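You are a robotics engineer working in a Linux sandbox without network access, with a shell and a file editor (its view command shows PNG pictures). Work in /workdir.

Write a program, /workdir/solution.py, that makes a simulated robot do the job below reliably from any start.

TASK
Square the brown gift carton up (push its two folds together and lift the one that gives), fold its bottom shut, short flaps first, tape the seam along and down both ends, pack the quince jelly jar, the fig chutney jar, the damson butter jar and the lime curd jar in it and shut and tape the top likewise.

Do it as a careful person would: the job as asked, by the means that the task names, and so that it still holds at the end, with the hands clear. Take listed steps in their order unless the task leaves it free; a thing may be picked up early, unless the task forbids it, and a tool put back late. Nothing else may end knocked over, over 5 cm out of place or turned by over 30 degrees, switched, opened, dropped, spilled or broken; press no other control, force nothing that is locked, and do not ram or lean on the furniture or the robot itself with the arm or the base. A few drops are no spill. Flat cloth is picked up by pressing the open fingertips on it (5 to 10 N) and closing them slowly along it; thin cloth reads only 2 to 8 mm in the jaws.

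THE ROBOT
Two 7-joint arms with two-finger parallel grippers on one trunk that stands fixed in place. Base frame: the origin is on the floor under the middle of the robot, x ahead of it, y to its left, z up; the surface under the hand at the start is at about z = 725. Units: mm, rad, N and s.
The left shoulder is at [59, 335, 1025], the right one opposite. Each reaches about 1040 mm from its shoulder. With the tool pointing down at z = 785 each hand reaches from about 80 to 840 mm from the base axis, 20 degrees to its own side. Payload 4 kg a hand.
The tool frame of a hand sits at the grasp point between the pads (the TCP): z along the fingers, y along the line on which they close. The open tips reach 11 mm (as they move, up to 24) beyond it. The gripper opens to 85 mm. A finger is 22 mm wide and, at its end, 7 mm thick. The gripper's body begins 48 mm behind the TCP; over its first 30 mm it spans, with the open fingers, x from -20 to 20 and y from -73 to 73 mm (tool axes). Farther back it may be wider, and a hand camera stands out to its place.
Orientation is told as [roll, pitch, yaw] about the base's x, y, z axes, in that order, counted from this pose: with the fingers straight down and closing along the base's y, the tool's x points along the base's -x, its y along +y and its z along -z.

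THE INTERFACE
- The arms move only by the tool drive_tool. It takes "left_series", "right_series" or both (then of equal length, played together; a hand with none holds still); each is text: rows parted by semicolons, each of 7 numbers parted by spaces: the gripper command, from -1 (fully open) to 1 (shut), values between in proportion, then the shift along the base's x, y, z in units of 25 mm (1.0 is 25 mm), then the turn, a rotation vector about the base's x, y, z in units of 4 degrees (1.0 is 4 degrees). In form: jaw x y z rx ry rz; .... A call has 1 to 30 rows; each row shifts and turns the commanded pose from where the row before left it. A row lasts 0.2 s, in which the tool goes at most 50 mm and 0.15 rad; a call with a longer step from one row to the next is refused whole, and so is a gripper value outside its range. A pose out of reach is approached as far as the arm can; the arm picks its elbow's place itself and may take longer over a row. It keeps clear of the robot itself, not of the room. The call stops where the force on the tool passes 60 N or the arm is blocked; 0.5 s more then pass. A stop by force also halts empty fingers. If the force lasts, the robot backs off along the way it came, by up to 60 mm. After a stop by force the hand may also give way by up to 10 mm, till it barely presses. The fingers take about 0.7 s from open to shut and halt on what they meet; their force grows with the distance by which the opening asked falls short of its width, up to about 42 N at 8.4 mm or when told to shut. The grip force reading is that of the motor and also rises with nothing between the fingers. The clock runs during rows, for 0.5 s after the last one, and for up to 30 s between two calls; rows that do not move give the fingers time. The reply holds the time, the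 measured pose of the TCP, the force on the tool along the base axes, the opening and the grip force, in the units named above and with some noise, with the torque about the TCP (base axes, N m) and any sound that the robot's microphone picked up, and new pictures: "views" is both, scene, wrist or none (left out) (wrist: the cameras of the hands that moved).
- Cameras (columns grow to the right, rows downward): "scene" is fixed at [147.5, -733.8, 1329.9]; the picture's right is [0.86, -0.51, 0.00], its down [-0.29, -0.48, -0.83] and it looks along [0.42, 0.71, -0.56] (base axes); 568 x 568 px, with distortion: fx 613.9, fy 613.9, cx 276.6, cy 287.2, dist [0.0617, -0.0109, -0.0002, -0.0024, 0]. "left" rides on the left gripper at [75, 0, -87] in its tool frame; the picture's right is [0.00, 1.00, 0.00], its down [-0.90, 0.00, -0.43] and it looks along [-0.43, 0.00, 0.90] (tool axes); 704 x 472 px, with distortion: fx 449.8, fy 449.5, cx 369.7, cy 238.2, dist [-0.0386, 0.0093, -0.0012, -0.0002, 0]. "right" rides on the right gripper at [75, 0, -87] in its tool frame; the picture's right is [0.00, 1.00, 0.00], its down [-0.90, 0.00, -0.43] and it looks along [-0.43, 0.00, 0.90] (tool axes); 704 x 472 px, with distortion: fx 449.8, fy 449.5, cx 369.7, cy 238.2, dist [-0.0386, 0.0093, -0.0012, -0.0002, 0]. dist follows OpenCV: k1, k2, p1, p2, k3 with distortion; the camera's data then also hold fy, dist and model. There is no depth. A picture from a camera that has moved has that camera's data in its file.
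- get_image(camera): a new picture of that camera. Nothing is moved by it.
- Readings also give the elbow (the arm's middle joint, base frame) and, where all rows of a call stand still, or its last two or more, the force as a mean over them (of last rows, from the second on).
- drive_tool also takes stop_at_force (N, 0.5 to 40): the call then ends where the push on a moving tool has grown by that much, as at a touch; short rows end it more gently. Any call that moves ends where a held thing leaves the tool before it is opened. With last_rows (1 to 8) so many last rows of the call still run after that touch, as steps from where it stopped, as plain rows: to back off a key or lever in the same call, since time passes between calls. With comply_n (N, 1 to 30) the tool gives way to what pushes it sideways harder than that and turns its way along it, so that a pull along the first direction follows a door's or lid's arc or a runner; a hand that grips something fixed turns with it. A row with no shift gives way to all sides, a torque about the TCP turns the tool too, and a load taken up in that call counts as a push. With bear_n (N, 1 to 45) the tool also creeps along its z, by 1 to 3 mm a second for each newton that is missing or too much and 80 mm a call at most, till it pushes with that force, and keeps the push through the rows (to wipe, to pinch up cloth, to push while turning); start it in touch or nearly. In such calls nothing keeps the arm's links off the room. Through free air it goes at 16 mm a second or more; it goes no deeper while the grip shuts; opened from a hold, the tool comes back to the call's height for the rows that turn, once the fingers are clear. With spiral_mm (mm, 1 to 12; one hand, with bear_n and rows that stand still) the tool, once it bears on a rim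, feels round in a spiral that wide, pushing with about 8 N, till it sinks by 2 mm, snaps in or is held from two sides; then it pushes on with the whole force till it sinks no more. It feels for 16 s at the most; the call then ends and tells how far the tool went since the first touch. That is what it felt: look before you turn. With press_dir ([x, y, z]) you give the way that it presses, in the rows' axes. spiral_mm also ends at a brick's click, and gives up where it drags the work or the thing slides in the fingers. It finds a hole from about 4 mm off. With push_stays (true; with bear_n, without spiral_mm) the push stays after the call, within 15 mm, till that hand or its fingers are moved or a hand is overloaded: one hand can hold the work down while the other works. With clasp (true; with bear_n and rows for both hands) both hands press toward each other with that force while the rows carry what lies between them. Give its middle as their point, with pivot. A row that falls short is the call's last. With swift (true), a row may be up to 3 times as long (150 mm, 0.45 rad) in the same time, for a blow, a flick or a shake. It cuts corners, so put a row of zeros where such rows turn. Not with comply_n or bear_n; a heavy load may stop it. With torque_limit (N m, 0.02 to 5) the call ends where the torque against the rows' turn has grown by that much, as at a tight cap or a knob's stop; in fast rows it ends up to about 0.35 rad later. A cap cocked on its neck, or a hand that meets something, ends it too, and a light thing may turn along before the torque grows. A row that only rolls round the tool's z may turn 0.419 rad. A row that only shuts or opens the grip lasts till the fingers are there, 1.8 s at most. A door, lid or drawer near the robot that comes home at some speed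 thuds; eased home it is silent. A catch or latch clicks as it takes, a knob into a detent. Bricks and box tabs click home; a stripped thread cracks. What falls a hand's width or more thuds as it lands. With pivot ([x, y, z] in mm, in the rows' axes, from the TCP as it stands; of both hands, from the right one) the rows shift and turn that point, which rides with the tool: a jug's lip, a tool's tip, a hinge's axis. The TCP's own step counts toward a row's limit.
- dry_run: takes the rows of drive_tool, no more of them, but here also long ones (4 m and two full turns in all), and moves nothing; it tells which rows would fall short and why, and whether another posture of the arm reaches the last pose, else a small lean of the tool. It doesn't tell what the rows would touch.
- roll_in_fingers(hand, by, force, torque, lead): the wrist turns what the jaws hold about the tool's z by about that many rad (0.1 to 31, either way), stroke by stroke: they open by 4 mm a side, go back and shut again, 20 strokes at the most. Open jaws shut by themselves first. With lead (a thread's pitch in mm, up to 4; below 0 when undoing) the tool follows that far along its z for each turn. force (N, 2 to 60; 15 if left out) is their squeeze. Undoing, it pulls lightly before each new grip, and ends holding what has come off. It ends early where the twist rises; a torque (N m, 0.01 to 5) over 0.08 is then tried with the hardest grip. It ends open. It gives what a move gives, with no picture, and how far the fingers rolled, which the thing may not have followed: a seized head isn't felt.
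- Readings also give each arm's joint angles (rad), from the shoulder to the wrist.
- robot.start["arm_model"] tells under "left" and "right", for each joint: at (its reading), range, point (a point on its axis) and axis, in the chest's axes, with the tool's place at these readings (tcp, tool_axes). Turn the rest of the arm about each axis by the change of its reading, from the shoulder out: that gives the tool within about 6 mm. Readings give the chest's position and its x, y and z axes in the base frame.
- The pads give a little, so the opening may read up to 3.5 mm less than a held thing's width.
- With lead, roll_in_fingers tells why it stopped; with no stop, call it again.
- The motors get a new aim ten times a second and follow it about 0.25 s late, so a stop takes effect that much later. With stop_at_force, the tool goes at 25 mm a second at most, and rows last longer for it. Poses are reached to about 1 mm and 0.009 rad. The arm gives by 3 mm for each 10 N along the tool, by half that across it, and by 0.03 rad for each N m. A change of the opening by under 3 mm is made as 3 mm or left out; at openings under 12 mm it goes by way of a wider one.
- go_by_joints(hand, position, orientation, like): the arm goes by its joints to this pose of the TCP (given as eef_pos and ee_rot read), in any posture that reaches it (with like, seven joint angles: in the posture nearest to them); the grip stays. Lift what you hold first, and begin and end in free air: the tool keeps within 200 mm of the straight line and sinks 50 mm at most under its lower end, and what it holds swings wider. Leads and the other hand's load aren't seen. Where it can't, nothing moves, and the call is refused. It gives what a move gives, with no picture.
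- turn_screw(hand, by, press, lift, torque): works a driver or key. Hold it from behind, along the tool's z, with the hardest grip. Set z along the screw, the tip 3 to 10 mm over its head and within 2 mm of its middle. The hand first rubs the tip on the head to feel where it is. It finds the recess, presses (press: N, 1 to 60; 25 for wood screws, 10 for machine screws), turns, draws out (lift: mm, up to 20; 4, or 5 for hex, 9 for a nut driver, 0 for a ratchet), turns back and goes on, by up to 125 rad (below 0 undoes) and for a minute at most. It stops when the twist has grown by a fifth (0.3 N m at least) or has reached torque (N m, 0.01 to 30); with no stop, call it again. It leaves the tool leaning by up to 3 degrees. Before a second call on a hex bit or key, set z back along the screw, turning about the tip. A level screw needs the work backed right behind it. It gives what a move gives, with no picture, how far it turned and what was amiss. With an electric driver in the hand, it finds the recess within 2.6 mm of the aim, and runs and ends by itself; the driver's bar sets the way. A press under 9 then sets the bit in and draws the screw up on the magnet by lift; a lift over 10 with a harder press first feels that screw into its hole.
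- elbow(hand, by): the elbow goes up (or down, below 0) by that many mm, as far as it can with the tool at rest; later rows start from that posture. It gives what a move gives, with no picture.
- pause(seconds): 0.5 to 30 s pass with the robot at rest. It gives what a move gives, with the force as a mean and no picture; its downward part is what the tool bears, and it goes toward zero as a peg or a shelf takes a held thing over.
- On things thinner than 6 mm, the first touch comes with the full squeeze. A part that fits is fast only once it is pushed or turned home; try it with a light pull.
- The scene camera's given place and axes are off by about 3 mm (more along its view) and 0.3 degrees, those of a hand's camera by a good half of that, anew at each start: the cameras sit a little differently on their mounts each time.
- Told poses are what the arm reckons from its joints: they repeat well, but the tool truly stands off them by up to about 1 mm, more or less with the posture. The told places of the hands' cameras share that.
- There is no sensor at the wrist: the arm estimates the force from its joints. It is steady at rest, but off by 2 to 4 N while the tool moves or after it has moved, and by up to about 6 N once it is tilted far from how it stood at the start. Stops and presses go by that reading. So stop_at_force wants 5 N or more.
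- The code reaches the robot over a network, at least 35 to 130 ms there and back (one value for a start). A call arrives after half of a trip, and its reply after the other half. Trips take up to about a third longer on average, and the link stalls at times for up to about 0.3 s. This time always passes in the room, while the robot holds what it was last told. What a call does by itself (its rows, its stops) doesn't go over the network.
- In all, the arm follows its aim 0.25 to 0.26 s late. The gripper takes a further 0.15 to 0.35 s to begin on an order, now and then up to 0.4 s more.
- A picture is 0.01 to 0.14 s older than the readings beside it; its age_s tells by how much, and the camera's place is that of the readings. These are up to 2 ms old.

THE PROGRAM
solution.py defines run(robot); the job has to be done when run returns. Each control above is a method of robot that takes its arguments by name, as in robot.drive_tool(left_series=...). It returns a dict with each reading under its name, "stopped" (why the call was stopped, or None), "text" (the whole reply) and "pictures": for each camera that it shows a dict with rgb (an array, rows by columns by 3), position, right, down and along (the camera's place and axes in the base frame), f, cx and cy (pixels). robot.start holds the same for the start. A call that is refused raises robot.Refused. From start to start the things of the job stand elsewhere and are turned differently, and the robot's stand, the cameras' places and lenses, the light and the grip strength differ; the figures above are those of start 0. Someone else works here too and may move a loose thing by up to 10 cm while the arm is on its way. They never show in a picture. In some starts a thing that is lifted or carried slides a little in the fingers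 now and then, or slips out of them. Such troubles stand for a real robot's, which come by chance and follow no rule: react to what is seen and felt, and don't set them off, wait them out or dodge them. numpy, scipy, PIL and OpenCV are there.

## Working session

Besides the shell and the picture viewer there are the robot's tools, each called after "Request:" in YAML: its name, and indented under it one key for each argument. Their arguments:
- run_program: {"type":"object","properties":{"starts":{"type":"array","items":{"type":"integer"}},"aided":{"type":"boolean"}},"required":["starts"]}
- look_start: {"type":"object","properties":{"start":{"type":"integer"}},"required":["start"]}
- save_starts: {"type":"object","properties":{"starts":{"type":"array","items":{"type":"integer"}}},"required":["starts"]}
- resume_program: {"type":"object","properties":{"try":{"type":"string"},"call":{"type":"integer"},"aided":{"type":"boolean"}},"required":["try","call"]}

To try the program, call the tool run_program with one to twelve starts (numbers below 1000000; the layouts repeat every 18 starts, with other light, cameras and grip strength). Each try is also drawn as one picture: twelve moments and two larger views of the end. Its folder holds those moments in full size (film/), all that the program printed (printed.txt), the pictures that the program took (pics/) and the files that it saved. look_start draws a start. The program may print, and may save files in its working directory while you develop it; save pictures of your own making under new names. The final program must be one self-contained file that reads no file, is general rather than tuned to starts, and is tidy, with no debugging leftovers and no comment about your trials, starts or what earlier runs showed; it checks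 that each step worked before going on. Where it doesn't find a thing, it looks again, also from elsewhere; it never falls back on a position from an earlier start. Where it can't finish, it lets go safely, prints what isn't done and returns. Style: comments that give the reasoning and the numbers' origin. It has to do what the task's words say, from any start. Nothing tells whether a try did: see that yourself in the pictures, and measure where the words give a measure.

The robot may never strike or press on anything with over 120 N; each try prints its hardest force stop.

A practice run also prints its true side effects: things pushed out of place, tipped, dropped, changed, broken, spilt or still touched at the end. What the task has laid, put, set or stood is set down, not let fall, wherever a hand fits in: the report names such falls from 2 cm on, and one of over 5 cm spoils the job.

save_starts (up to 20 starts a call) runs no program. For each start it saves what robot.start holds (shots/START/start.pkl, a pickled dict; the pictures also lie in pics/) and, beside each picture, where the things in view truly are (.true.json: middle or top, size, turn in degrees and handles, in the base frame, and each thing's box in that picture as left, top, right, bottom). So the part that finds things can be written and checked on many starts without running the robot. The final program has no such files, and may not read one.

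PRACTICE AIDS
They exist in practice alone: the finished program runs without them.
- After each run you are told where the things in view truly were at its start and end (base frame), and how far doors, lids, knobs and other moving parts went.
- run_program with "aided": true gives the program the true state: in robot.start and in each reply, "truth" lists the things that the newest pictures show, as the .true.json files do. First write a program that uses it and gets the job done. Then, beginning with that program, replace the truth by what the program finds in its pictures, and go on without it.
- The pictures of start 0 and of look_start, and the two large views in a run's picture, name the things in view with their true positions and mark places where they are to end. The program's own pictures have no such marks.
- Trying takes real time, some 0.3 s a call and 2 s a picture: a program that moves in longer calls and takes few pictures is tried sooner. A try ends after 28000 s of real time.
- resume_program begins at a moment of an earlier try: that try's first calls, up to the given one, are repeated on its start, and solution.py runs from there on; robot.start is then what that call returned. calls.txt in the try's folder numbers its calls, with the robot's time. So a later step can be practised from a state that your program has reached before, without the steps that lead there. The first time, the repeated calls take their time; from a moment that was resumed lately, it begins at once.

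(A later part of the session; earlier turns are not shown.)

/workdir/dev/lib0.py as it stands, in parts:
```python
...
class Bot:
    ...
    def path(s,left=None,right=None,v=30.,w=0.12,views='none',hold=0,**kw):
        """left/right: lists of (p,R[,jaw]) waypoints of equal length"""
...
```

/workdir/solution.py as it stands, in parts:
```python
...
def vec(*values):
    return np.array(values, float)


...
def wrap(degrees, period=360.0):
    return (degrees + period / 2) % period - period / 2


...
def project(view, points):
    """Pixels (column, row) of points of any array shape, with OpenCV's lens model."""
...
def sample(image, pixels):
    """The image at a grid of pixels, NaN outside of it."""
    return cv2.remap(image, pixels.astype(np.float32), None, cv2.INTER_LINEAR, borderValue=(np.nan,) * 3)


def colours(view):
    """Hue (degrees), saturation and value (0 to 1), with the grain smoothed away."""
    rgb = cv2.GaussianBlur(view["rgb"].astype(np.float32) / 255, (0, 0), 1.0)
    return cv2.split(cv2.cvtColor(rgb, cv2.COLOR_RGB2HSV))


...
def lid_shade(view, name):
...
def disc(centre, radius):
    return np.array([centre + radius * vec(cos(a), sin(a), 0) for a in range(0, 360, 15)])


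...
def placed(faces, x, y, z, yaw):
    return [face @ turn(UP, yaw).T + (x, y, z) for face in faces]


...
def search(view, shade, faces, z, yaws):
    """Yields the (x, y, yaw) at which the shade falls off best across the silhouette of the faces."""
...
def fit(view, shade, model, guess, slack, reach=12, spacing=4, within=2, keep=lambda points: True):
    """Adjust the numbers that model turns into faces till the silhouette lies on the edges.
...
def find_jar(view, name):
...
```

```bash
cd /workdir && cat src/c_vision.py
```

```text
# ---------------------------------------------------------------- finding things in pictures
#
# A thing is a list of flat faces, and a "shade" is a picture in which it is lighter than what
# lies around it. Its silhouette is first searched for coarsely, then fitted to the edges.

def project(view, points):
    """Pixels (column, row) of points of any array shape, with OpenCV's lens model."""
    x, y, depth = np.moveaxis((points - view["position"])
                              @ np.transpose([view["right"], view["down"], view["along"]]), -1, 0)
    x, y = (np.clip(v / np.maximum(depth, 1), -1.5, 1.5) for v in (x, y))
    k1, k2, p1, p2, k3 = view["dist"]
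    r2 = x * x + y * y
    radial = 1 + r2 * (k1 + r2 * (k2 + r2 * k3))
    return np.stack([view["cx"] + view["f"] * (x * radial + 2 * p1 * x * y + p2 * (r2 + 2 * x * x)),
                     view["cy"] + view["fy"] * (y * radial + 2 * p2 * x * y + p1 * (r2 + 2 * y * y))], -1)


def sample(image, pixels):
    """The image at a grid of pixels, NaN outside of it."""
    return cv2.remap(image, pixels.astype(np.float32), None, cv2.INTER_LINEAR, borderValue=(np.nan,) * 3)


def colours(view):
    """Hue (degrees), saturation and value (0 to 1), with the grain smoothed away."""
    rgb = cv2.GaussianBlur(view["rgb"].astype(np.float32) / 255, (0, 0), 1.0)
    return cv2.split(cv2.cvtColor(rgb, cv2.COLOR_RGB2HSV))


def ramp(values, low, high):
    return np.clip((values - low) / (high - low), 0, 1)


def board_shade(view):
    """Board is 8 degrees yellower than the wood of table and floor, and half again as light as
    the table. Each makes a step of about 1, whatever the exposure and the colour cast."""
    hue, saturation, value = colours(view)
    tray = ramp(hue, 41, 45) * ramp(saturation, 0.48, 0.56)
    brown = ramp(saturation, 0.05, 0.12) * ramp(hue, 80, 64) * (1 - tray)
    return brown * (4 * ramp(hue, 15, 47) + 2 * np.log(np.maximum(value, 0.15) / 0.15))


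def hue_shade(view, wanted, within):
    hue, saturation, _ = colours(view)
    return 2 * ramp(np.abs(wrap(hue - wanted)), within * 1.3, within * 0.7) * ramp(saturation, 0.1, 0.25)


def lid_shade(view, name):
    if name != "quince jelly":
        return hue_shade(view, JARS[name], 28)
    # This lid is yellow like the tray, but lighter and with more blue in it. Its
    # lettering and then its white label (20 mm wide) are wiped out of the shade.
    hue, saturation, value = colours(view)
    yellow_or_white = np.maximum(ramp(np.abs(hue - JARS[name]), 20, 12), ramp(saturation, 0.15, 0.08))
    shade = yellow_or_white * 2 * np.log(np.maximum(value ** 2 * (1 - saturation), 0.1) / 0.1)
    pixels_per_mm = view["f"] * view["along"][2] / (LID_HEIGHT - view["position"][2])
    for operation, width in ((cv2.MORPH_CLOSE, 5), (cv2.MORPH_OPEN, 28)):
        brush = cv2.getStructuringElement(cv2.MORPH_ELLIPSE, (int(width * pixels_per_mm) | 1,) * 2)
        shade = cv2.morphologyEx(shade, operation, brush)
    return shade


def rectangle(x0, x1, y0, y1, z=0.0):
    return np.array([(x0, y0, z), (x1, y0, z), (x1, y1, z), (x0, y1, z)], float)


def disc(centre, radius):
    return np.array([centre + radius * vec(cos(a), sin(a), 0) for a in range(0, 360, 15)])


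def cylinder(centre, radius, half_length):
    """Its two ends, and enough cuts along its upright axis to fill its outline from any side."""
    cut = rectangle(-radius, radius, -half_length, half_length) @ turn(EX, 90)
    return ([disc(centre + z * UP, radius) for z in (-half_length, half_length)]
            + [centre + cut @ turn(UP, a) for a in range(0, 180, 30)])


def placed(faces, x, y, z, yaw):
    return [face @ turn(UP, yaw).T + (x, y, z) for face in faces]


def filled(polygons, shape):
    mask = np.zeros(shape, np.uint8)
    for polygon in polygons:
        cv2.fillPoly(mask, [np.round(polygon * 16).astype(np.int32)], 1, shift=4)
    return mask


def slopes(image):
    image = cv2.GaussianBlur(image, (0, 0), 1.0)
    return [cv2.Sobel(image, cv2.CV_32F, *order, scale=1 / 8) for order in ((1, 0), (0, 1))]


def search(view, shade, faces, z, yaws):
    """Yields the (x, y, yaw) at which the shade falls off best across the silhouette of the faces."""
    camera, along = vec(*view["position"]), vec(*view["along"])
    distance = (z - camera[2]) / along[2]
    middle, pitch = camera + distance * along, distance / 170  # a cell is under 3 pixels wide
    cells = np.moveaxis(np.mgrid[-140:141, -140:141][::-1], 0, -1) * pitch
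    ground = np.dstack([middle[:2] + cells, np.full(cells.shape[:2], z)])
    fall = np.nan_to_num(slopes(sample(shade, project(view, ground))))
    fall /= np.sqrt((fall ** 2).sum(0) + 0.15 ** 2)  # no edge counts for more than a fair one
    matches = []
    for yaw in yaws:
        shadows = [(face - camera)[:, :2] * (z - camera[2]) / (face - camera)[:, 2:] + (camera - middle)[:2]
                   for face in placed(faces, *middle, yaw)]
        half = int(max(np.abs(shadow).max() for shadow in shadows) / pitch) + 5
        outline = slopes(filled([s / pitch + half for s in shadows], (2 * half + 1,) * 2).astype(np.float32))
        matches.append(sum(cv2.filter2D(f, -1, o, borderType=cv2.BORDER_CONSTANT) for f, o in zip(fall, outline)))
    best, best_yaw = np.max(matches, axis=0), np.argmax(matches, axis=0)
    for _ in range(4):
        cell = np.unravel_index(best.argmax(), best.shape)
        yield (*ground[cell][:2], yaws[best_yaw[cell]])
        best[np.linalg.norm(cells - cells[cell], axis=2) < 30] = -np.inf


def fit(view, shade, model, guess, slack, reach=12, spacing=4, within=2, keep=lambda points: True):
    """Adjust the numbers that model turns into faces till the silhouette lies on the edges.

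    Each number is held to its guess within about its slack. Edges are sought within reach
    pixels, at points spacing mm apart. Returns the numbers, and the share of those points
    that end within so many pixels of an edge.
    """
    # One more number is the pixels by which blur makes the thing look larger all round.
    guess, slack = vec(*guess, 0), vec(*slack, 1)
    numbers = guess
    # The points round each face, as weights of its corners.
    weights = []
    for face in model(*guess[:-1]):
        corners = np.eye(len(face))
        lengths = np.linalg.norm(np.roll(face, -1, 0) - face, axis=1)
        weights.append(np.vstack([np.linspace(a, b, 2 * int(length / spacing + 1) + 1)[1::2]
                                  for a, b, length in zip(corners, np.roll(corners, -1, 0), lengths)]))

    def rim(numbers):
        return np.vstack([w @ face for w, face in zip(weights, model(*numbers[:-1]))])

    for reach in (reach, reach * 0.6, reach * 0.3 + 1, within + 1):
        polygons = [project(view, face) for face in model(*numbers[:-1])]
        normals = []
        for w, polygon in zip(weights, polygons):
            sides = np.roll(polygon, -1, 0) - polygon
            sides = sides[np.argmax((w > 0) & (np.roll(w, -1, 1) > 0), axis=1)]
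            normals.append(sides[:, ::-1] * (1, -1) * np.sign(cv2.contourArea(np.float32(polygon), True)))
        normals = np.vstack(normals)
        normals /= np.linalg.norm(normals, axis=1, keepdims=True) + 1e-9
        pixels = project(view, rim(numbers))
        covered = filled(polygons, shade.shape).astype(np.float32)
        outer = (sample(covered, (pixels + 2.5 * normals)[None])[0] < 0.5) & keep(rim(numbers))
        offsets = np.arange(-reach - 1.5, reach + 1.6, 0.5)
        across = sample(shade, pixels[:, None] + offsets[:, None] * normals[:, None])
        drop = cv2.GaussianBlur(np.nan_to_num(across[:, :-6] - across[:, 6:]), (7, 1), 1.5)
        offset, found = offsets[3:-3][drop.argmax(1)], outer & (drop.max(1) > 0.3)
        if found.sum() < 12:
            return numbers[:-1], 0.0

        def misses(trial):
            moved = ((project(view, rim(trial)) - pixels) * normals).sum(1)
            return (moved + trial[-1] - offset)[found]

        for _ in range(3):  # Gauss-Newton steps, in which stray edges count less and less
            miss = misses(numbers)
            rates = np.transpose([misses(numbers + step) - miss for step in np.diag(slack * 0.01)]) / 0.01
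            trust = 0.1 / (1 + (miss / (reach / 3)) ** 2)  # neighbouring points err alike
            numbers = numbers - slack * np.linalg.solve(rates.T * trust @ rates + np.eye(len(slack)),
                                                        rates.T * trust @ miss + (numbers - guess) / slack)
    return numbers[:-1], float(np.sum(np.abs(misses(numbers)) < within) / outer.sum())


def locate(view, shade, faces, z, yaws, least, plausible=lambda frame: True):
    """The frame of a rigid thing at height z, if at least this share of its outline is seen."""
    for guess in search(view, shade, faces, z, yaws):
        (x, y, yaw), share = fit(view, shade, lambda x, y, yaw: placed(faces, x, y, z, yaw), guess,
                                 (20, 20, 10), reach=8)
        LAST.append(round(share,2))#DEV
        frame = Frame((x, y, z), wrap(yaw))
        frame.share = share
        if share > least and plausible(frame):
            return frame
    return None


def find_flat(view):
    # The folds bulge 2 mm beyond their creases, and the flaps stop as far short of them.
    faces = [rectangle(-x, x, -y, y, 2 * BOARD) for x, y in ((WALL / 2, HALF_FLAT + 2), (HALF_TUBE, HALF_FLAT - 2))]
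    flat = locate(view, board_shade(view), faces, TABLE, range(-90, 90, 3), 0.6)
    if flat is None:
        return None

    def slot_darkness(side):
        """The slots between the upper flaps lie where the short wall meets the long one."""
        y = side * (HALF_FLAT - FLAT_SHORT)
        points = [[flat.at(x, y + dy, 2 * BOARD) for dy in range(-9, 10)] for x in range(-110, 111, 4)
                  if abs(x) > WALL / 2 + 5]
        value = sample(colours(view)[2], project(view, np.array(points)))
        return np.nanmean(np.median(value, axis=1) - value.min(axis=1))

    return flat if slot_darkness(1) > slot_darkness(-1) else Frame(flat.origin, wrap(flat.yaw + 180))


def find_tube(view):
    """The frame of the upper wall of the opened carton, with the angle of its sharp corners."""
    def faces(corner):
        """About the upper wall's middle; the left wall slopes down and outward."""
        top = rectangle(-HALF_TUBE, HALF_TUBE, -HALF_LENGTH, HALF_LENGTH)
        slope = 2 * HALF_WIDTH * vec(0, cos(corner), -sin(corner))
        return [top, np.vstack([top[2:], top[:1:-1] + slope])]

    def height(corner):
        return TABLE + BOARD / 2 + 2 * HALF_WIDTH * sin(corner)

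    shade = board_shade(view)
    tries = [fit(view, shade, lambda x, y, yaw, corner: placed(faces(corner), x, y, height(corner), yaw),
                 (*next(search(view, shade, faces(corner), height(corner), range(-30, 31, 3))), corner),
                 (20, 20, 10, 15)) for corner in (45, 55, 65, 75)]
    (x, y, yaw, corner), share = max(tries, key=lambda result: result[1])
    LAST.append(round(share,2))#DEV
    if share < 0.6:
        return None
    tube = Frame((x, y, height(corner)), yaw)
    tube.corner = corner
    return tube


def box_faces(skew, *flaps):
    """The upper end of a standing carton; flaps are the inward angles of far, left, near, right."""
    along, across = vec(HALF_LENGTH, 0, 0), HALF_WIDTH * vec(sin(skew), cos(skew), 0)
    faces, sides = [], ((along, across), (across, -along), (-along, -across), (-across, along))
    for (crease, half), angle in zip(sides, flaps):
        outward = unit(np.cross(half, UP))
        half = half - 2 * unit(half)  # the slots between the flaps
        foot = crease + outward * BOARD / 2
        end = crease + (FLAP * UP + BOARD / 2 * outward) @ turn(np.cross(outward, UP), -angle)
        faces.append(np.array([foot - half, foot + half, end + half, end - half]))
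    along, across = along + BOARD / 2 * unit(along), across + BOARD / 2 * unit(across)
    return faces + [np.array([along + across, across - along, -along - across, along - across])]


# The flaps as they stand at each stage of the work, having sprung back.
UPRIGHT, SPREAD, AJAR, CLOSED = (0, 0, 0, 0), (0, -36, 0, -36), (88, 52, 88, 52), (90, 90, 90, 90)
STAGES = (UPRIGHT, SPREAD, AJAR, CLOSED, (55, 0, 55, 0), (55, -36, 55, -36), (75, 0, 75, 50), (75, -36, 75, 50))


def find_box(view, end, stages, held=None):
    """The frame of a standing carton's upper end, with its flaps' angles and their nearest stage.

    Under the left hand only its far half shows; held is then where it was seen last.
    """
    shade, z, tries = board_shade(view), CREASES[end], []
    for stage, skew in product(stages, (-3, 7)):  # it springs back from square by up to 10 degrees
        place = ((*held.origin[:2], held.yaw) if held
                 else next(search(view, shade, box_faces(skew, *stage), z, range(-42, 43, 3))))
        # Flaps that were never bent stand within 2 degrees; bent ones spring back less alike.
        slack = (20, 20, 10, 4, *(1 if angle in (0, 90) else 8 for angle in stage))
        tries.append((*fit(view, shade, lambda x, y, yaw, *shape: placed(box_faces(*shape), x, y, z, yaw),
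                           (*place, skew, *stage), slack, reach=36 if held else 16,
                           keep=lambda points: points[:, 0] > (place[0] - 20 if held else 0)), stage))
    (x, y, yaw, skew, *flaps), share, stage = max(tries, key=lambda result: result[1])
    LAST.append(([round(t[1],2) for t in tries],np.round([skew,*flaps]).astype(int).tolist()))#DEV
    if share < 0.55:
        return None
    box = Frame((x, y, z), yaw)
    box.stage, box.flaps = stage, flaps
    return box


def find_gun(view):
    """The gun's frame and its side: 1 as it should lie, 0 on edge, and -1 overturned, where
    its steel plate hides most of the hub."""
    red = hue_shade(view, 3, 13)

    def redness(gun, centre, radius):
        return np.mean(sample(red, project(view, disc(gun.at(*centre), radius)[None])) > 1)

    right_side = [disc(HUB, HUB_RADIUS), *(rectangle(*HANDLE, z) for z in (-12, 12))]
    other_side = [np.array([(33 + 34 * cos(a), -9 - 34 * sin(a), 25) for a in range(24, 157, 12)]),
                  *(rectangle(-153, -43, 6, 28, z) for z in (-18, 6))]
    if gun := locate(view, red, right_side, GUN_HEIGHT, range(0, 360, 4), 0.55,
                     lambda gun: redness(gun, HUB, 22) > 0.4):
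        gun.side = 1
    elif gun := locate(view, red, other_side, GUN_HEIGHT, range(0, 360, 2), 0.55,
                       lambda gun: redness(gun, (33, -32, 25), 6) > 0.6 > redness(gun, (33, 0, 25), 12)):
        gun.side = -1
    else:
        # The orange tape and the handle have twice the chroma of the table.
        hue, saturation, value = colours(view)
        vivid = ramp(np.abs(wrap(hue - 18)), 30, 24) * 2 * np.log(np.maximum(saturation * value, 0.2) / 0.2)
        faces = [*cylinder(ROLL, ROLL_RADIUS, 25), *cylinder(ROLLER, 18, 25),
                 *(face @ turn(EY, 90).T + (-92, -17, 0) for face in cylinder(0 * UP, 16, 61))]
        for pitch in ON_EDGE:
            axes = turn(EY, pitch) @ turn(EX, -90)
            if other := locate(view, vivid, [(face - ROLL) @ axes.T for face in faces], TABLE + ROLL_RADIUS,
                               range(0, 360, 4), gun.share if gun else 0.36,
                               lambda gun: redness(gun, axes @ ((-60, -17, 0) - ROLL), 6) > 0.6
                               and redness(gun, ROLL_RADIUS * UP, 12) < 0.2):
                gun, other.side, other.pitch = other, 0, pitch
    return gun


def find_slide(view, position, axes):
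    """How far the gun has slid and sagged in a hand at this pose, as slid takes it."""
    def hub(*slide):
        hold = slid(*slide)
        return [position + (disc(HUB, HUB_RADIUS) - hold.point) @ hold.axes @ axes.T]

    # The hub is 40 mm from the camera, so a degree of sag moves its rim by 10 pixels.
    shade = hue_shade(view, 3, 13) * ramp(colours(view)[2], 0.25, 0.4)
    slide, share = fit(view, shade, hub, (0, 0, 2), (20, 3, 10), reach=120, spacing=1, within=5)
    LAST.append(round(share,2))#DEV
    return slide if share > 0.5 else None


def find_tape(view, box, side):
    """The taped shares of one end wall's upper 35 mm and of the seam's half on that side."""
    def taped(points):
        """Tape has half the blue of the board beside it, and up to 0.85 of it where it glares."""
        rows = np.array([[box.at(x, y, z) for y in (-48, -9, 9, 48)] for x, z in points])
        blue = 1 - sample(colours(view)[1], project(view, rows))
        LAST.append(np.round(np.max(blue[:, 1:3].max(1) / blue[:, ::3].mean(1)),2))#DEV
        return np.mean(blue[:, 1:3].max(1) < 0.9 * blue[:, ::3].mean(1))

    return (taped([(side * (HALF_LENGTH + BOARD / 2), -z) for z in range(12, 35, 2)]),
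            taped([(side * x, BOARD / 2) for x in range(0, 86, 5)]))


def find_jar(view, name):
    hue, saturation, _ = colours(view)

    def is_lid(lid):
        """A ring of the lid's colour round a white label. Glare can turn the yellow lid white,
        and then only its whole outline tells it from a patch of paper."""
        ring, label = project(view, np.array([disc(lid.origin, 21), disc(lid.origin, 7)]))[:, None]
        tinted, depth = np.abs(wrap(sample(hue, ring) - JARS[name])) < 22, sample(saturation, ring)
        if name == "quince jelly" and np.median(depth) < 0.2:
            return lid.share > 0.78 and np.mean(tinted | (depth < 0.04)) > 0.7
        return np.mean(tinted) > 0.6 and np.median(depth) > max(0.12, 1.6 * np.median(sample(saturation, label)))

    faces = [disc(vec(0, 0, z), JAR_RADIUS) for z in (-1, -9)]
    return locate(view, lid_shade(view, name), faces, LID_HEIGHT, [0], 0.5, is_lid)


def find_fallen(view, name):
    """The frame of a jar that lies, with x toward its lid, or of one that stands on its lid."""
    hue, saturation, value = colours(view)
    wanted, within, chroma = CONTENTS[name]
    contents = (ramp(np.abs(wrap(hue - wanted)), within * 1.2, within * 0.8)
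                * ramp(saturation * value, chroma * 0.8, chroma * 1.2))
    label = ramp(saturation, 0.25, 0.15) * ramp(value, 0.55, 0.7)
    shade = cv2.morphologyEx(2 * np.maximum(contents, label), cv2.MORPH_CLOSE, np.ones((7, 7)))

    def mean_over(image, jar, xs):
        """On the upper side of the glass, at these places along its axis."""
        points = [[jar.at(x, JAR_RADIUS * sin(a), JAR_RADIUS * cos(a)) for a in range(-60, 61, 10)] for x in xs]
        return np.mean(sample(image, project(view, np.array(points))))

    def is_filled(jar):
        return mean_over(contents, jar, range(-20, 21, 4)) > 0.15

    def lid_seen(jar):
        """Weighted by lightness, which tells a yellow lid from the tray."""
        return mean_over(hue_shade(view, JARS[name], 28) * value, jar, (27, 29, 31))

    def toward_lid(jar):
        """What is in a lying jar looks square, 46 mm each way."""
        return max((Frame(jar.origin, jar.yaw + a) for a in (0, 90, 180, 270)), key=lid_seen)

    glass = cylinder(0 * UP, 23, 23)
    lying = [face @ turn(EY, 90) for face in glass]
    if jar := locate(view, shade, lying, JAR_AXIS, range(0, 180, 6), 0.45,
                     lambda jar: is_filled(jar) and lid_seen(toward_lid(jar)) > 0.4):
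        jar = toward_lid(jar)
        return Frame(jar.at(5, 0), jar.yaw)
    return locate(view, shade, [face + 10 * UP for face in glass], JAR_AXIS, [0], 0.7, is_filled)


def find_tray(view):
    tray = locate(view, hue_shade(view, 53, 14), [TRAY_RIM], TABLE + 12, range(0, 180, 3), 0.55)
    if tray:
        tray.outline = np.vstack([np.linspace(tray.at(*a), tray.at(*b), 12)[:, :2]
                                  for a, b in zip(TRAY_RIM, np.roll(TRAY_RIM, 1, 0))])
        tray.jars = {name: jar.origin for name in JARS if (jar := find_jar(view, name))}
    return tray
LAST=[]#DEV
```

```bash
cd /workdir && cat src/d_eyes.py; echo -------; cat src/dev_truth.py; grep -n "DEV\|LAST" src/*.py; nproc; ls runs | tail -5
```

```text
# ---------------------------------------------------------------- looking

# Further viewpoints for a thing that is not where it was expected, as shifts of the camera.
DETOURS = (vec(0, 0, 90), vec(-70, -70, 90), vec(60, 70, 90), vec(60, -90, 60), vec(-70, 70, 60),
           vec(190, 0, 60), vec(100, -200, 60))


class Eyes:
    """Finds things with the hands' cameras, always ending on a view from straight above."""

    def __init__(self, arms):
        self.arms = arms
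        self.squint = {hand: np.zeros(2) for hand in HANDS}  # pixels that each camera is off by
        self.view = None

    def look(self, hand, camera_at, yaw, tilt):
        view = self.arms.look(hand, camera_at, yaw, tilt)
        self.view = dict(view, cx=view["cx"] + self.squint[hand][0], cy=view["cy"] + self.squint[hand][1])
        return self.view

    def above(self, what, find, near, height, hand="right", yaw=-90, tilt=25, aside=vec(0, 0, 0),
              detours=DETOURS, any_view=False):
        """With any_view, a thing that glares from straight above counts as found from the side."""
        spot, detour, detours, glimpse = near, None, list(detours), None
        for _ in range(len(detours) + 4):
            camera_at = at_height(spot, height) + aside + (0 if detour is None else detour)
            camera_at[2] = min(camera_at[2], 1320)  # higher up the wrist cannot bend down enough
            found = find(self.look(hand, camera_at, yaw, tilt))
            if found and detour is None and flat_distance(found.origin, spot) < 40:
                return found
            if found:
                spot, detour, glimpse = found.origin, None, found
            elif any_view and glimpse:
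                return glimpse
            elif detours:
                spot, detour = near, detours.pop(0)
            else:
                break
        raise Trouble(f"{what} is not to be seen")

    def calibrate(self, near):
        """The right camera's mount is off by some 2 mm and 0.2 degrees. Seen from opposite
        sides the gun seems shifted opposite ways, and truly lies midway. Returns its frame."""
        self.arms.rest("right", -270)
        first = self.gun(near, yaw=-270)
        self.arms.rest("right", -90)
        second = self.gun(first.origin, yaw=-90)
        hubs = np.array([first.at(*HUB), second.at(*HUB)])
        if flat_distance(*hubs) < 16:  # any more, and it has been moved meanwhile
            self.squint["right"] += project(self.view, hubs[1]) - project(self.view, hubs.mean(0))
        return second

    def flat(self, near):
        return self.above("the flat carton", find_flat, near, 1270)

    def tube(self, near, detours=DETOURS):
        return self.above("the opened carton", find_tube, near, 1250, detours=detours)

    def box(self, near, end, stages, detours=DETOURS):
        return self.above(f"the carton's {end}", lambda view: find_box(view, end, stages),
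                          near, CREASES[end] + 380, detours=detours)

    def held_box(self, box, end):
        """The left hand stands on the near half, so the camera keeps over the far half."""
        return self.above(f"the carton's shut {end}", lambda view: find_box(view, end, [CLOSED], held=box),
                          box.origin, CREASES[end] + 270, aside=vec(60, 0, 0),
                          detours=(vec(15, -25, 50), vec(25, 15, -30)))

    def is_taped(self, box):
        """True if tape runs down both end walls and along the seam.

        Call it right after box: tape that glares in the slanted views is plain in that one.
        """
        from_above = self.view
        for side, yaw in ((1, -180), (-1, 0)):
            self.arms.rest("right", yaw)
            wall, seam = find_tape(self.look("right", box.at(side * 240, 0, 220), yaw, 0), box, side)
            if wall < 0.8 or max(seam, find_tape(from_above, box, side)[1]) < 0.8:
                return False
        return True

    def gun(self, near, height=1150, yaw=-180):
        # From high up, three views cover all of the table that a falling gun may get to.
        wide = [vec(x, y, 1290 - height) - at_height(near, 0) for x, y in ((560, -450), (740, -230), (660, -620))]
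        return self.above("the tape gun", find_gun, near, height, yaw=yaw, tilt=15, aside=vec(25, 0, 0),
                          detours=[*wide, *DETOURS[:3]])

    def slide(self):
        """How the gun lies in the right hand."""
        for _ in range(2):
            self.arms.go("right", (None, None), rest=1, views="wrist")
            slide = find_slide(self.arms.reading["pictures"]["right"], *self.arms.pose("right"))
            if slide is not None:
                return slide
        raise Trouble("the gun is not in the hand as it should be")

    def tray(self, near):
        return self.above("the tray", find_tray, near, 1200, hand="left", yaw=90, tilt=18)

    def jar(self, name, near, yaw):
        """Seen from where the hand hangs over it, ready to take it at this yaw."""
        return self.above(f"the {name} jar", lambda view: find_jar(view, name), near, 1010,
                          hand="left", yaw=yaw, tilt=0, aside=yawed(yaw) @ CAMERA * vec(1, 1, 0),
                          detours=[detour + 75 * UP for detour in DETOURS], any_view=True)

    def fallen_jar(self, name, near):
        """Seen a little from the left, in case it has rolled under the carton's spread flap."""
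        self.arms.rest("left", 270)
        return self.above(f"the fallen {name} jar", lambda view: find_fallen(view, name), near, 1200,
                          hand="left", yaw=270, tilt=12, aside=vec(0, 90, 0), any_view=True)

-------

# ================= dev: logging =================
import pickle,time,sys
P_='brown gift carton'; SEEN={}
_look=Arms.look
def look(self,hand,camera_at,yaw,tilt):
    v=_look(self,hand,camera_at,yaw,tilt); v['truth']={t['name']:t for t in self.reading.get('truth') or []}; return v
Arms.look=look
def t_flat(v):
    c=v['truth'].get(P_)
    if c: f=Frame(at_height(c['centre'],TABLE),wrap(c['yaw']+90)); return Frame(f.at(0,-70),f.yaw)
def t_tube(v):
    T=v['truth']; t=T[P_+' back bottom flap']; H=vec(*t['pivot']); yaw=wrap(heading(t['axis'])+90,180)
    f=Frame(H,yaw); f=Frame(f.at(WALL/2,0),yaw); f.corner=np.degrees(np.arcsin(min(1,(H[2]-726.75)/144))); return f
def t_box(v,end,*a,**k):
    T=v['truth']; K=[f'{P_} {n} {end} flap' for n in('left','right','front','back')]
    P=[vec(*T[k]['pivot']) for k in K if k in T]
    f,b=(T.get(k) for k in K[2:])
    C=(vec(*f['pivot'])+vec(*b['pivot']))/2; r=Frame(C,wrap(heading(f['axis']),180))
    if len(P)==4: r=Frame(at_height(np.mean(P,0),C[2]),wrap(heading(P[1]-P[0]),180))
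    r.flaps=[T[k]['now'] if k in T else None for k in K]; return r
def t_gun(v):
    g=v['truth'].get('red tape gun')
    if g: return Frame(g['centre'],g['yaw'])
def t_jar(v,name):
    j=v['truth'].get(name+' jar')
    if j: return Frame(at_height(j['centre'],LID_HEIGHT),0)
TRUE=dict(find_flat=t_flat,find_tube=t_tube,find_box=t_box,find_gun=t_gun,find_jar=t_jar,find_tray=None,find_tape=None,find_slide=None,find_fallen=t_jar)
_n=[0]; _last=[None]
def fmt(f): return str(f if f is None else np.round(f,2)) if not isinstance(f,Frame) else f"{np.round(f.origin,1).tolist()} {f.yaw:.1f} "+(f'corner {f.corner:.0f}' if hasattr(f,'corner') else '')
def hook(name):
    real=globals()[name]
    def f(v,*a,**k):
        if _last[0] is not v['rgb']:
            _last[0]=v['rgb']; _n[0]+=1; d=dict(v); d['rgb']=cv2.imencode('.png',v['rgb'][:,:,::-1])[1]; P=lambda x:(x.origin,x.yaw) if isinstance(x,Frame) else x
            pickle.dump((name,[P(x) for x in a],{n:P(x) for n,x in k.items()},d),open(f'look_{_n[0]:02d}.pkl','wb'))
        try: t=TRUE[name](v,*a,**k)
        except (KeyError,TypeError): t=None
        n=len(LAST); r=real(v,*a,**k)
        log(f'#{_n[0]}',name,*[x for x in a if isinstance(x,(str,int))],fmt(r),*LAST[n:],f'ERR {np.round(r.origin-t.origin,1).tolist()} {wrap(r.yaw-t.yaw):.1f}' if t and r else 'true '+fmt(t) if t else ''); return r
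    globals()[name]=f
def log(*a): print(*a,file=LOG,flush=True)
class Counted:
    def __init__(s,r,k): s.r=r; s.k=k; s.start=r.start; s.Refused=r.Refused; s.step=None
    def __getattr__(s,name):
        def call(**kw):
            fr=sys._getframe(1); where=''; top=''
            while fr:
                if isinstance(fr.f_locals.get('self'),Job): where=where or f'{fr.f_code.co_name}:{fr.f_lineno}'; top=(fr.f_code.co_name,fr.f_locals.get('end') or fr.f_locals.get('name'))
                fr=fr.f_back
            if top!=s.step: s.step=top; log('==',top,s.k)
            o=getattr(s.r,name)(**kw); s.k+=1
            i=lambda v:','.join(f'{x:.0f}' for x in v)
            extra=[l[:150] for l in o['text'].split('\n') if l and not l.startswith(('clock','left_','right_','chest','left joints allow','right joints allow','pictures','truth','taken','left joint','right joint'))]
            hs=[h for h in HANDS if h+'_series' in kw or kw.get('hand')==h]
            if 'clock' in o: log(f"[{s.k}] {o['clock']:.0f} {where} "+' '.join(f"{h[0].upper()}{'*' if h in hs else ''}({i(o[h+'_eef_pos'])}) F{i(o[h+'_force'])} w{o[h+'_grip_width']:.1f}" for h in HANDS),f"Ty{o['right_wrist_torque'][1]}",*extra); print(s.k,where,*[i(np.degrees(o[h+'_joint angles'])) for h in HANDS],file=JL,flush=True)
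            return o
        return call
def dev(robot,first=0):
    global LOG,JL
    LOG=open('log.txt','w'); JL=open('joints.txt','w')
    for n in TRUE: hook(n)
    return Counted(robot,first)
final_run=run
def run(robot): final_run(dev(robot))
src/c_vision.py:175:        LAST.append(round(share,2))#DEV
src/c_vision.py:217:    LAST.append(round(share,2))#DEV
src/c_vision.py:259:    LAST.append(([round(t[1],2) for t in tries],np.round([skew,*flaps]).astype(int).tolist()))#DEV
src/c_vision.py:309:    LAST.append(round(share,2))#DEV
src/c_vision.py:319:        LAST.append(np.round(np.max(blue[:, 1:3].max(1) / blue[:, ::3].mean(1)),2))#DEV
src/c_vision.py:383:LAST=[]#DEV
src/dev_truth.py:39:        n=len(LAST); r=real(v,*a,**k)
src/dev_truth.py:40:        log(f'#{_n[0]}',name,*[x for x in a if isinstance(x,(str,int))],fmt(r),*LAST[n:],f'ERR {np.round(r.origin-t.origin,1).tolist()} {wrap(r.yaw-t.yaw):.1f}' if t and r else 'true '+fmt(t) if t else ''); return r
2
077_start126
077_start127
077_start128
077_start2
077_start31
```

```bash
cd /workdir && cat > mkfinal.sh <<'EOF'
#!/bin/bash
cd /workdir/src
python - <<'PY'
import re
parts=[]
for n in "a_core b_things c_vision d_eyes e_steps f_run".split():
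    t="".join(l for l in open(n+".py") if "#DEV" not in l)
    parts.append(t.strip("\n"))
open("../solution.py","w").write("\n\n\n".join(parts)+"\n")
PY
cd ..; python -m py_compile solution.py; python -m pyflakes solution.py 2>&1 | head
EOF
chmod +x mkfinal.sh && ./mkfinal.sh; wc solution.py; grep -n "DEV\|LAST\|truth\|open(\|pickle" solution.py; awk 'length>120' solution.py | wc -l
python - <<'EOF'
import ast,re
src=open('/workdir/solution.py').read(); t=ast.parse(src)
names=set()
for n in ast.walk(t):
    if isinstance(n,(ast.FunctionDef,ast.ClassDef)): names.add(n.name)
    if isinstance(n,ast.Name) and isinstance(n.ctx,ast.Store): names.add(n.id)
    if isinstance(n,ast.Attribute) and isinstance(n.ctx,ast.Store): names.add(n.attr)
    if isinstance(n,ast.alias): names.add(n.asname or n.name)
    if isinstance(n,ast.arg): names.add(n.arg)
print([n for n in names if len(re.findall(r'\b'+n+r'\b',src))<2])
EOF
```

```text
python3.13: No module named pyflakes
 1670 10731 82974 solution.py
0
[]
```

Request:
run_program:
  starts: [150,151]

```text
start 150: the program ran to its end; ended at 1174 s after 540 calls; force stops 0; side effects: none; picture: runs/078_start150/film.png
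truly, at the start (base frame, mm): brown gift carton middle [517.0, -225.0, 727.0], turned -102.0 degrees; quince jelly jar middle [370.0, 78.0, 760.0], turned -7.0 degrees; brown gift carton inside top [476.0, -216.0, 798.0], turned -102.0 degrees; fig chutney jar middle [455.0, 86.0, 760.0], turned 2.0 degrees; damson butter jar middle [362.0, 168.0, 760.0], turned 11.0 degrees; lime curd jar middle [448.0, 175.0, 760.0], turned 20.0 degrees; brown gift carton left wall middle [522.0, -201.0, 733.0], turned to 2.0 degrees (shut 90.0, open 0.0); brown gift carton left bottom flap middle [444.0, -184.0, 733.0], turned to 0.0 degrees (shut 90.0, open 0.0); yellow jar tray middle [409.0, 127.0, 731.0], turned 5.0 degrees; brown gift carton front bottom flap middle [435.0, -207.0, 727.0], turned to 0.0 degrees (shut 90.0, open 0.0); brown gift carton back wall middle [487.0, -362.0, 736.0], turned to 178.0 degrees (shut 90.0, open 0.0); brown gift carton left top flap middle [600.0, -218.0, 733.0], turned to 0.0 degrees (shut 90.0, open 0.0); brown gift carton back bottom flap middle [405.0, -344.0, 736.0], turned to 0.0 degrees (shut 90.0, open 0.0); brown gift carton front top flap middle [599.0, -243.0, 727.0], turned to 0.0 degrees (shut 90.0, open 0.0); brown gift carton back top flap middle [569.0, -380.0, 736.0], turned to 0.0 degrees (shut 90.0, open 0.0); teal shorts middle [661.0, 363.0, 761.0], its own corners (two of the hem, then the upper outer ends) [[621.0, 315.0, 730.0], [731.0, 335.0, 730.0], [748.0, 312.0, 754.0], [618.0, 271.0, 734.0]], the middle of its top edge [746.0, 355.0, 774.0], 20% lying open
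truly, at the end (base frame, mm): brown gift carton middle [482.0, -272.0, 775.0], turned 180.0 degrees; lime curd jar middle [433.0, -201.0, 763.0], turned 20.0 degrees; brown gift carton front top flap middle [482.0, -237.0, 823.0], turned to 90.3 degrees (shut 90.0, open 0.0); brown gift carton left top flap middle [540.0, -203.0, 819.0], turned to 90.0 degrees (shut 90.0, open 0.0); brown gift carton right top flap middle [418.0, -199.0, 819.0], turned to 90.0 degrees (shut 90.0, open 0.0); yellow jar tray middle [409.0, 127.0, 731.0], turned 5.0 degrees; red tape gun middle [460.0, -588.0, 754.0], turned 5.0 degrees; brown gift carton back top flap middle [476.0, -164.0, 823.0], turned to 90.3 degrees (shut 90.0, open 0.0); brown gift carton left wall middle [576.0, -201.0, 775.0], turned to 87.3 degrees (shut 90.0, open 0.0); brown gift carton right wall middle [382.0, -200.0, 775.0], turned to 87.3 degrees (shut 90.0, open 0.0); brown gift carton back wall middle [477.0, -129.0, 775.0], turned to 92.7 degrees (shut 90.0, open 0.0); teal shorts middle [661.0, 363.0, 761.0], its own corners (two of the hem, then the upper outer ends) [[621.0, 315.0, 730.0], [731.0, 335.0, 730.0], [748.0, 312.0, 754.0], [618.0, 271.0, 734.0]], the middle of its top edge [746.0, 355.0, 774.0], 20% lying open
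truly, parts that move: brown gift carton left wall turns from 90 (shut) to 0 (open) degrees: 2 at the start, 2 to 135 on the way, 87.3 at the end; brown gift carton left bottom flap turns from 90 (shut) to 0 (open) degrees: 0 at the start, 0 to 97.8 on the way, 89.7 at the end; brown gift carton front bottom flap turns from 90 (shut) to 0 (open) degrees: 0 at the start, -1.5 to 90.5 on the way, 90 at the end; brown gift carton back wall turns from 90 (shut) to 0 (open) degrees: 178 at the start, 45 to 178 on the way, 92.7 at the end; brown gift carton left top flap turns from 90 (shut) to 0 (open) degrees: 0 at the start, 0 to 100 on the way, 90 at the end; brown gift carton back bottom flap turns from 90 (shut) to 0 (open) degrees: 0 at the start, -3.2 to 90.3 on the way, 90 at the end; brown gift carton front top flap turns from 90 (shut) to 0 (open) degrees: 0 at the start, -65.9 to 90.5 on the way, 90.3 at the end; brown gift carton back top flap turns from 90 (shut) to 0 (open) degrees: 0 at the start, -64.7 to 90.3 on the way, 90.3 at the end
The carton is packed, shut and taped.

start 151: the program ran to its end; ended at 1206 s after 534 calls; force stops 0; side effects: none; picture: runs/078_start151/film.png
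truly, at the start (base frame, mm): brown gift carton middle [465.0, -88.0, 727.0], turned -115.0 degrees; quince jelly jar middle [514.0, 144.0, 760.0], turned 64.0 degrees; brown gift carton inside top [427.0, -70.0, 798.0], turned -115.0 degrees; fig chutney jar middle [535.0, 227.0, 760.0], turned 73.0 degrees; damson butter jar middle [427.0, 165.0, 760.0], turned 82.0 degrees; lime curd jar middle [448.0, 249.0, 760.0], turned 91.0 degrees; brown gift carton left top flap middle [548.0, -99.0, 733.0], turned to 0.0 degrees (shut 90.0, open 0.0); brown gift carton front top flap middle [541.0, -124.0, 727.0], turned to 0.0 degrees (shut 90.0, open 0.0); brown gift carton left wall middle [476.0, -65.0, 733.0], turned to 2.0 degrees (shut 90.0, open 0.0); brown gift carton back top flap middle [481.0, -250.0, 736.0], turned to 0.0 degrees (shut 90.0, open 0.0); brown gift carton back wall middle [405.0, -214.0, 736.0], turned to 178.0 degrees (shut 90.0, open 0.0); brown gift carton right top flap middle [467.0, -271.0, 729.0], turned to -0.0 degrees (shut 90.0, open 0.0); brown gift carton right wall middle [394.0, -237.0, 729.0], turned to 2.0 degrees (shut 90.0, open 0.0); brown gift carton left bottom flap middle [403.0, -31.0, 733.0], turned to 0.0 degrees (shut 90.0, open 0.0); brown gift carton front bottom flap middle [389.0, -52.0, 727.0], turned to 0.0 degrees (shut 90.0, open 0.0); parcel leaflet middle [780.0, -150.0, 858.0], turned -90.0 degrees
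truly, at the end (base frame, mm): brown gift carton middle [483.0, -272.0, 775.0], turned -179.0 degrees; lime curd jar middle [434.0, -200.0, 763.0], turned 92.0 degrees; brown gift carton front top flap middle [483.0, -236.0, 823.0], turned to 90.3 degrees (shut 90.0, open 0.0); red tape gun middle [433.0, -454.0, 754.0], turned 0.0 degrees; brown gift carton left top flap middle [540.0, -201.0, 819.0], turned to 90.0 degrees (shut 90.0, open 0.0); brown gift carton right top flap middle [418.0, -199.0, 819.0], turned to 90.0 degrees (shut 90.0, open 0.0); yellow jar tray middle [481.0, 196.0, 731.0], turned 76.0 degrees; brown gift carton back top flap middle [475.0, -164.0, 823.0], turned to 90.3 degrees (shut 90.0, open 0.0); brown gift carton right wall middle [382.0, -201.0, 775.0], turned to 87.2 degrees (shut 90.0, open 0.0); brown gift carton left wall middle [576.0, -199.0, 775.0], turned to 87.2 degrees (shut 90.0, open 0.0); brown gift carton back wall middle [475.0, -128.0, 775.0], turned to 92.8 degrees (shut 90.0, open 0.0)
truly, parts that move: brown gift carton left top flap turns from 90 (shut) to 0 (open) degrees: 0 at the start, 0 to 98.9 on the way, 90 at the end; brown gift carton front top flap turns from 90 (shut) to 0 (open) degrees: 0 at the start, -67.1 to 90.6 on the way, 90.3 at the end; brown gift carton left wall turns from 90 (shut) to 0 (open) degrees: 2 at the start, 2 to 135 on the way, 87.2 at the end; brown gift carton back top flap turns from 90 (shut) to 0 (open) degrees: 0 at the start, -64.9 to 90.3 on the way, 90.3 at the end; brown gift carton back wall turns from 90 (shut) to 0 (open) degrees: 178 at the start, 45 to 178 on the way, 92.8 at the end; brown gift carton right top flap turns from 90 (shut) to 0 (open) degrees: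 -0 at the start, -0 to 99 on the way, 90 at the end; brown gift carton right wall turns from 90 (shut) to 0 (open) degrees: 2 at the start, 2 to 135 on the way, 87.2 at the end; brown gift carton left bottom flap turns from 90 (shut) to 0 (open) degrees: 0 at the start, 0 to 98.4 on the way, 89.7 at the end
pack the quince jelly jar: the quince jelly jar does not stand in the carton
The carton is packed, shut and taped.
```

View /workdir/runs/078_start151/film.png

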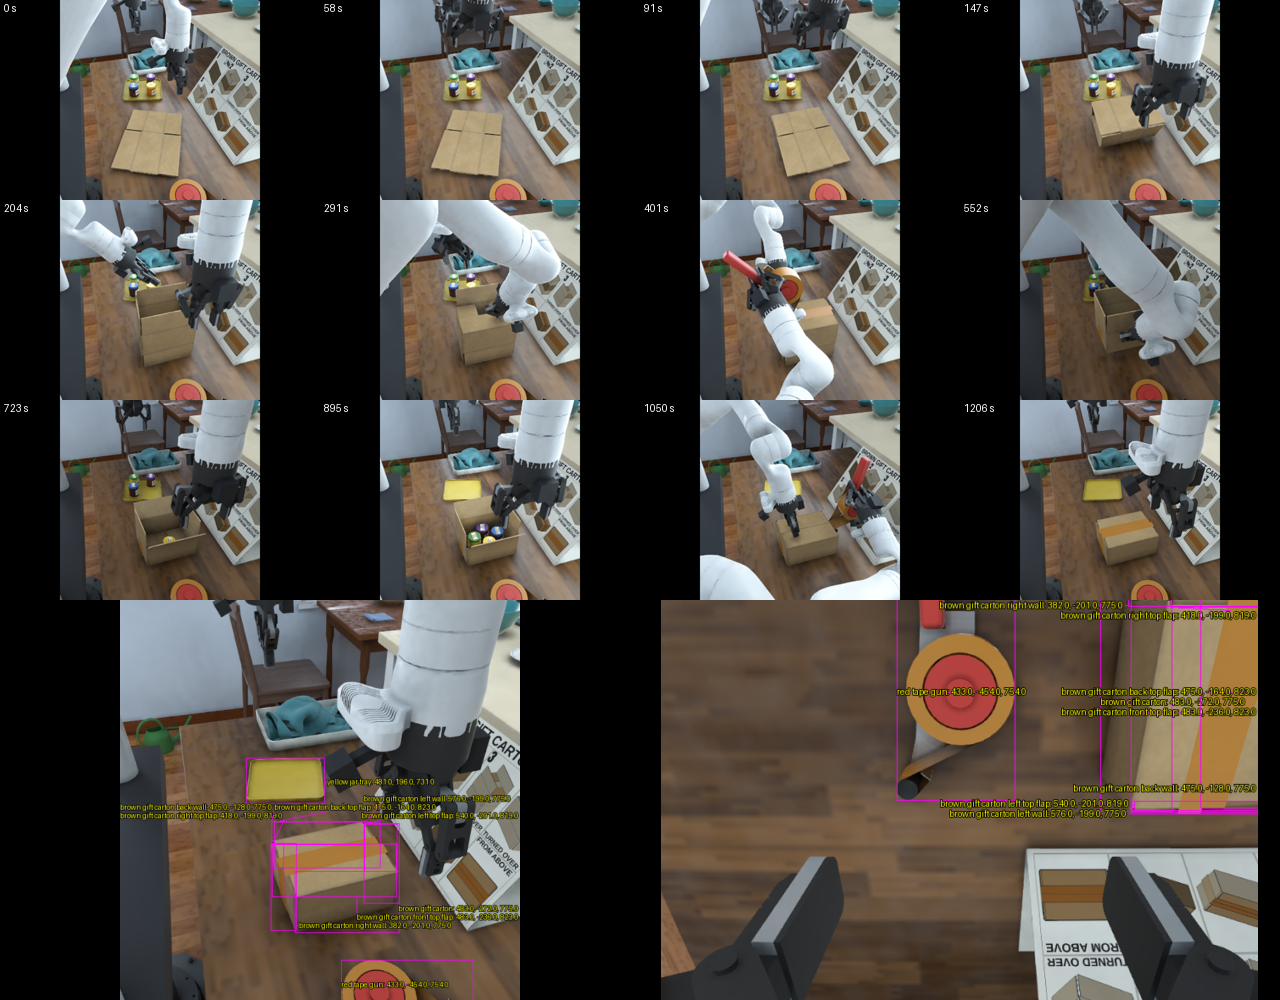

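```bash
cd /workdir; cp solution.py tmp/final_v1.py; ls runs/078_start151 runs/078_start151/pics | head -90; cat runs/078_start151/printed.txt; head -3 runs/078_start151/calls.txt | cut -c1-200
```

```text
runs/078_start151:
calls.txt
film
film.png
pics
printed.txt
solution.py

runs/078_start151/pics:
000_left.json
000_left.png
000_right.json
000_right.png
000_scene.json
000_scene.png
007_left.json
007_left.png
008_left.json
008_left.png
012_right.json
012_right.png
013_right.json
013_right.png
017_right.json
017_right.png
023_right.json
023_right.png
024_right.json
024_right.png
050_right.json
050_right.png
080_right.json
080_right.png
087_right.json
087_right.png
118_right.json
118_right.png
123_right.json
123_right.png
163_right.json
163_right.png
167_right.json
167_right.png
168_right.json
168_right.png
173_right.json
173_right.png
176_right.json
176_right.png
178_right.json
178_right.png
254_right.json
254_right.png
259_right.json
259_right.png
263_right.json
263_right.png
266_right.json
266_right.png
272_right.json
272_right.png
290_right.json
290_right.png
296_right.json
296_right.png
308_right.json
308_right.png
314_right.json
314_right.png
319_left.json
319_left.png
343_right.json
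343_right.png
350_right.json
350_right.png
356_right.json
356_right.png
361_left.json
361_left.png
384_right.json
384_right.png
389_right.json
389_right.png
394_left.json
394_left.png
417_right.json
417_right.png
422_right.json
422_right.png
428_left.json
pack the quince jelly jar: the quince jelly jar does not stand in the carton
The carton is packed, shut and taped.
1 3.1 s drive_tool
2 18.6 s go_by_joints
3 20.2 s drive_tool
```

```bash
cd /workdir && cat > dev/pv.py <<'EOF'
import json,cv2,numpy as np
def load(run,name):
    p=f'/workdir/runs/{run}/pics/{name}'
    d=json.load(open(p+'.json')); d['rgb']=cv2.imread(p+'.png')[:,:,::-1].copy()
    return d
EOF
python - <<'EOF'
import sys; sys.path[:0]=['/workdir','/workdir/dev']
from pv import *
import solution as S
ims=[]
for n in ('343_right','350_right'):
    v=load('078_start151',n); print({k:x for k,x in v.items() if k!='rgb'})
    v.setdefault('f',v.get('fx'))
    sh=S.lid_shade(v,'quince jelly')
    faces=[S.disc(S.vec(0,0,z),25) for z in (-1,-9)]
    for g in S.search(v,sh,faces,S.LID_HEIGHT,[0]):
        (x,y,yaw),share=S.fit(v,sh,lambda x,y,yaw:S.placed(faces,x,y,S.LID_HEIGHT,yaw),g,(20,20,10),reach=8)
        hue,sat,val=S.colours(v)
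        ring,label=S.project(v,np.array([S.disc(S.vec(x,y,S.LID_HEIGHT),21),S.disc(S.vec(x,y,S.LID_HEIGHT),7)]))[:,None]
        print(n,round(x),round(y),round(share,2),'tint',np.mean(np.abs(S.wrap(S.sample(hue,ring)-55))<22),'depth',np.median(S.sample(sat,ring)),'label',np.median(S.sample(sat,label)))
    print(S.find_jar(v,'quince jelly'))
    ims.append(np.hstack([v['rgb'][:,:,::-1],np.dstack([np.clip(sh*60,0,255).astype(np.uint8)]*3)]))
cv2.imwrite('/workdir/tmp/m.png',np.vstack(ims))
EOF
```

```text
{'position': [480.3, -198.7, 1201.9], 'right': [1.0, 0.0004, -0.0004], 'down': [0.0004, -0.9999, 0.0121], 'along': [-0.0004, -0.0121, -0.9999], 'f': 449.8, 'cx': 369.7, 'cy': 238.2, 'fy': 449.5, 'dist': [-0.0386, 0.0093, -0.0012, -0.0002, 0], 'model': 'radial', 'age_s': 0.025}
343_right 675 -62 0.31 tint 0.08333333333333333 depth 0.034479305 label 0.037143894
343_right 679 -151 0.21 tint 0.0 depth 0.027599605 label 0.028758101
343_right 672 -233 0.57 tint 0.25 depth 0.028058555 label 0.025240745
343_right 766 -343 0.27 tint 0.125 depth 0.029933427 label 0.028293088
None
{'position': [480.3, -198.4, 1203.1], 'right': [1.0, -0.0011, -0.0019], 'down': [-0.0011, -1.0, 0.0084], 'along': [-0.0019, -0.0084, -1.0], 'f': 449.8, 'cx': 369.7, 'cy': 238.2, 'fy': 449.5, 'dist': [-0.0386, 0.0093, -0.0012, -0.0002, 0], 'model': 'radial', 'age_s': 0.04}
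350_right 675 -62 0.3 tint 0.041666666666666664 depth 0.03566125 label 0.035755396
350_right 679 -151 0.28 tint 0.0 depth 0.027348025 label 0.029107522
350_right 480 -233 1.0 tint 1.0 depth 0.6948474 label 0.08993204
350_right 672 -232 0.68 tint 0.16666666666666666 depth 0.027979262 label 0.025004417
<solution.Frame object at 0x7f0a219185a0>
```

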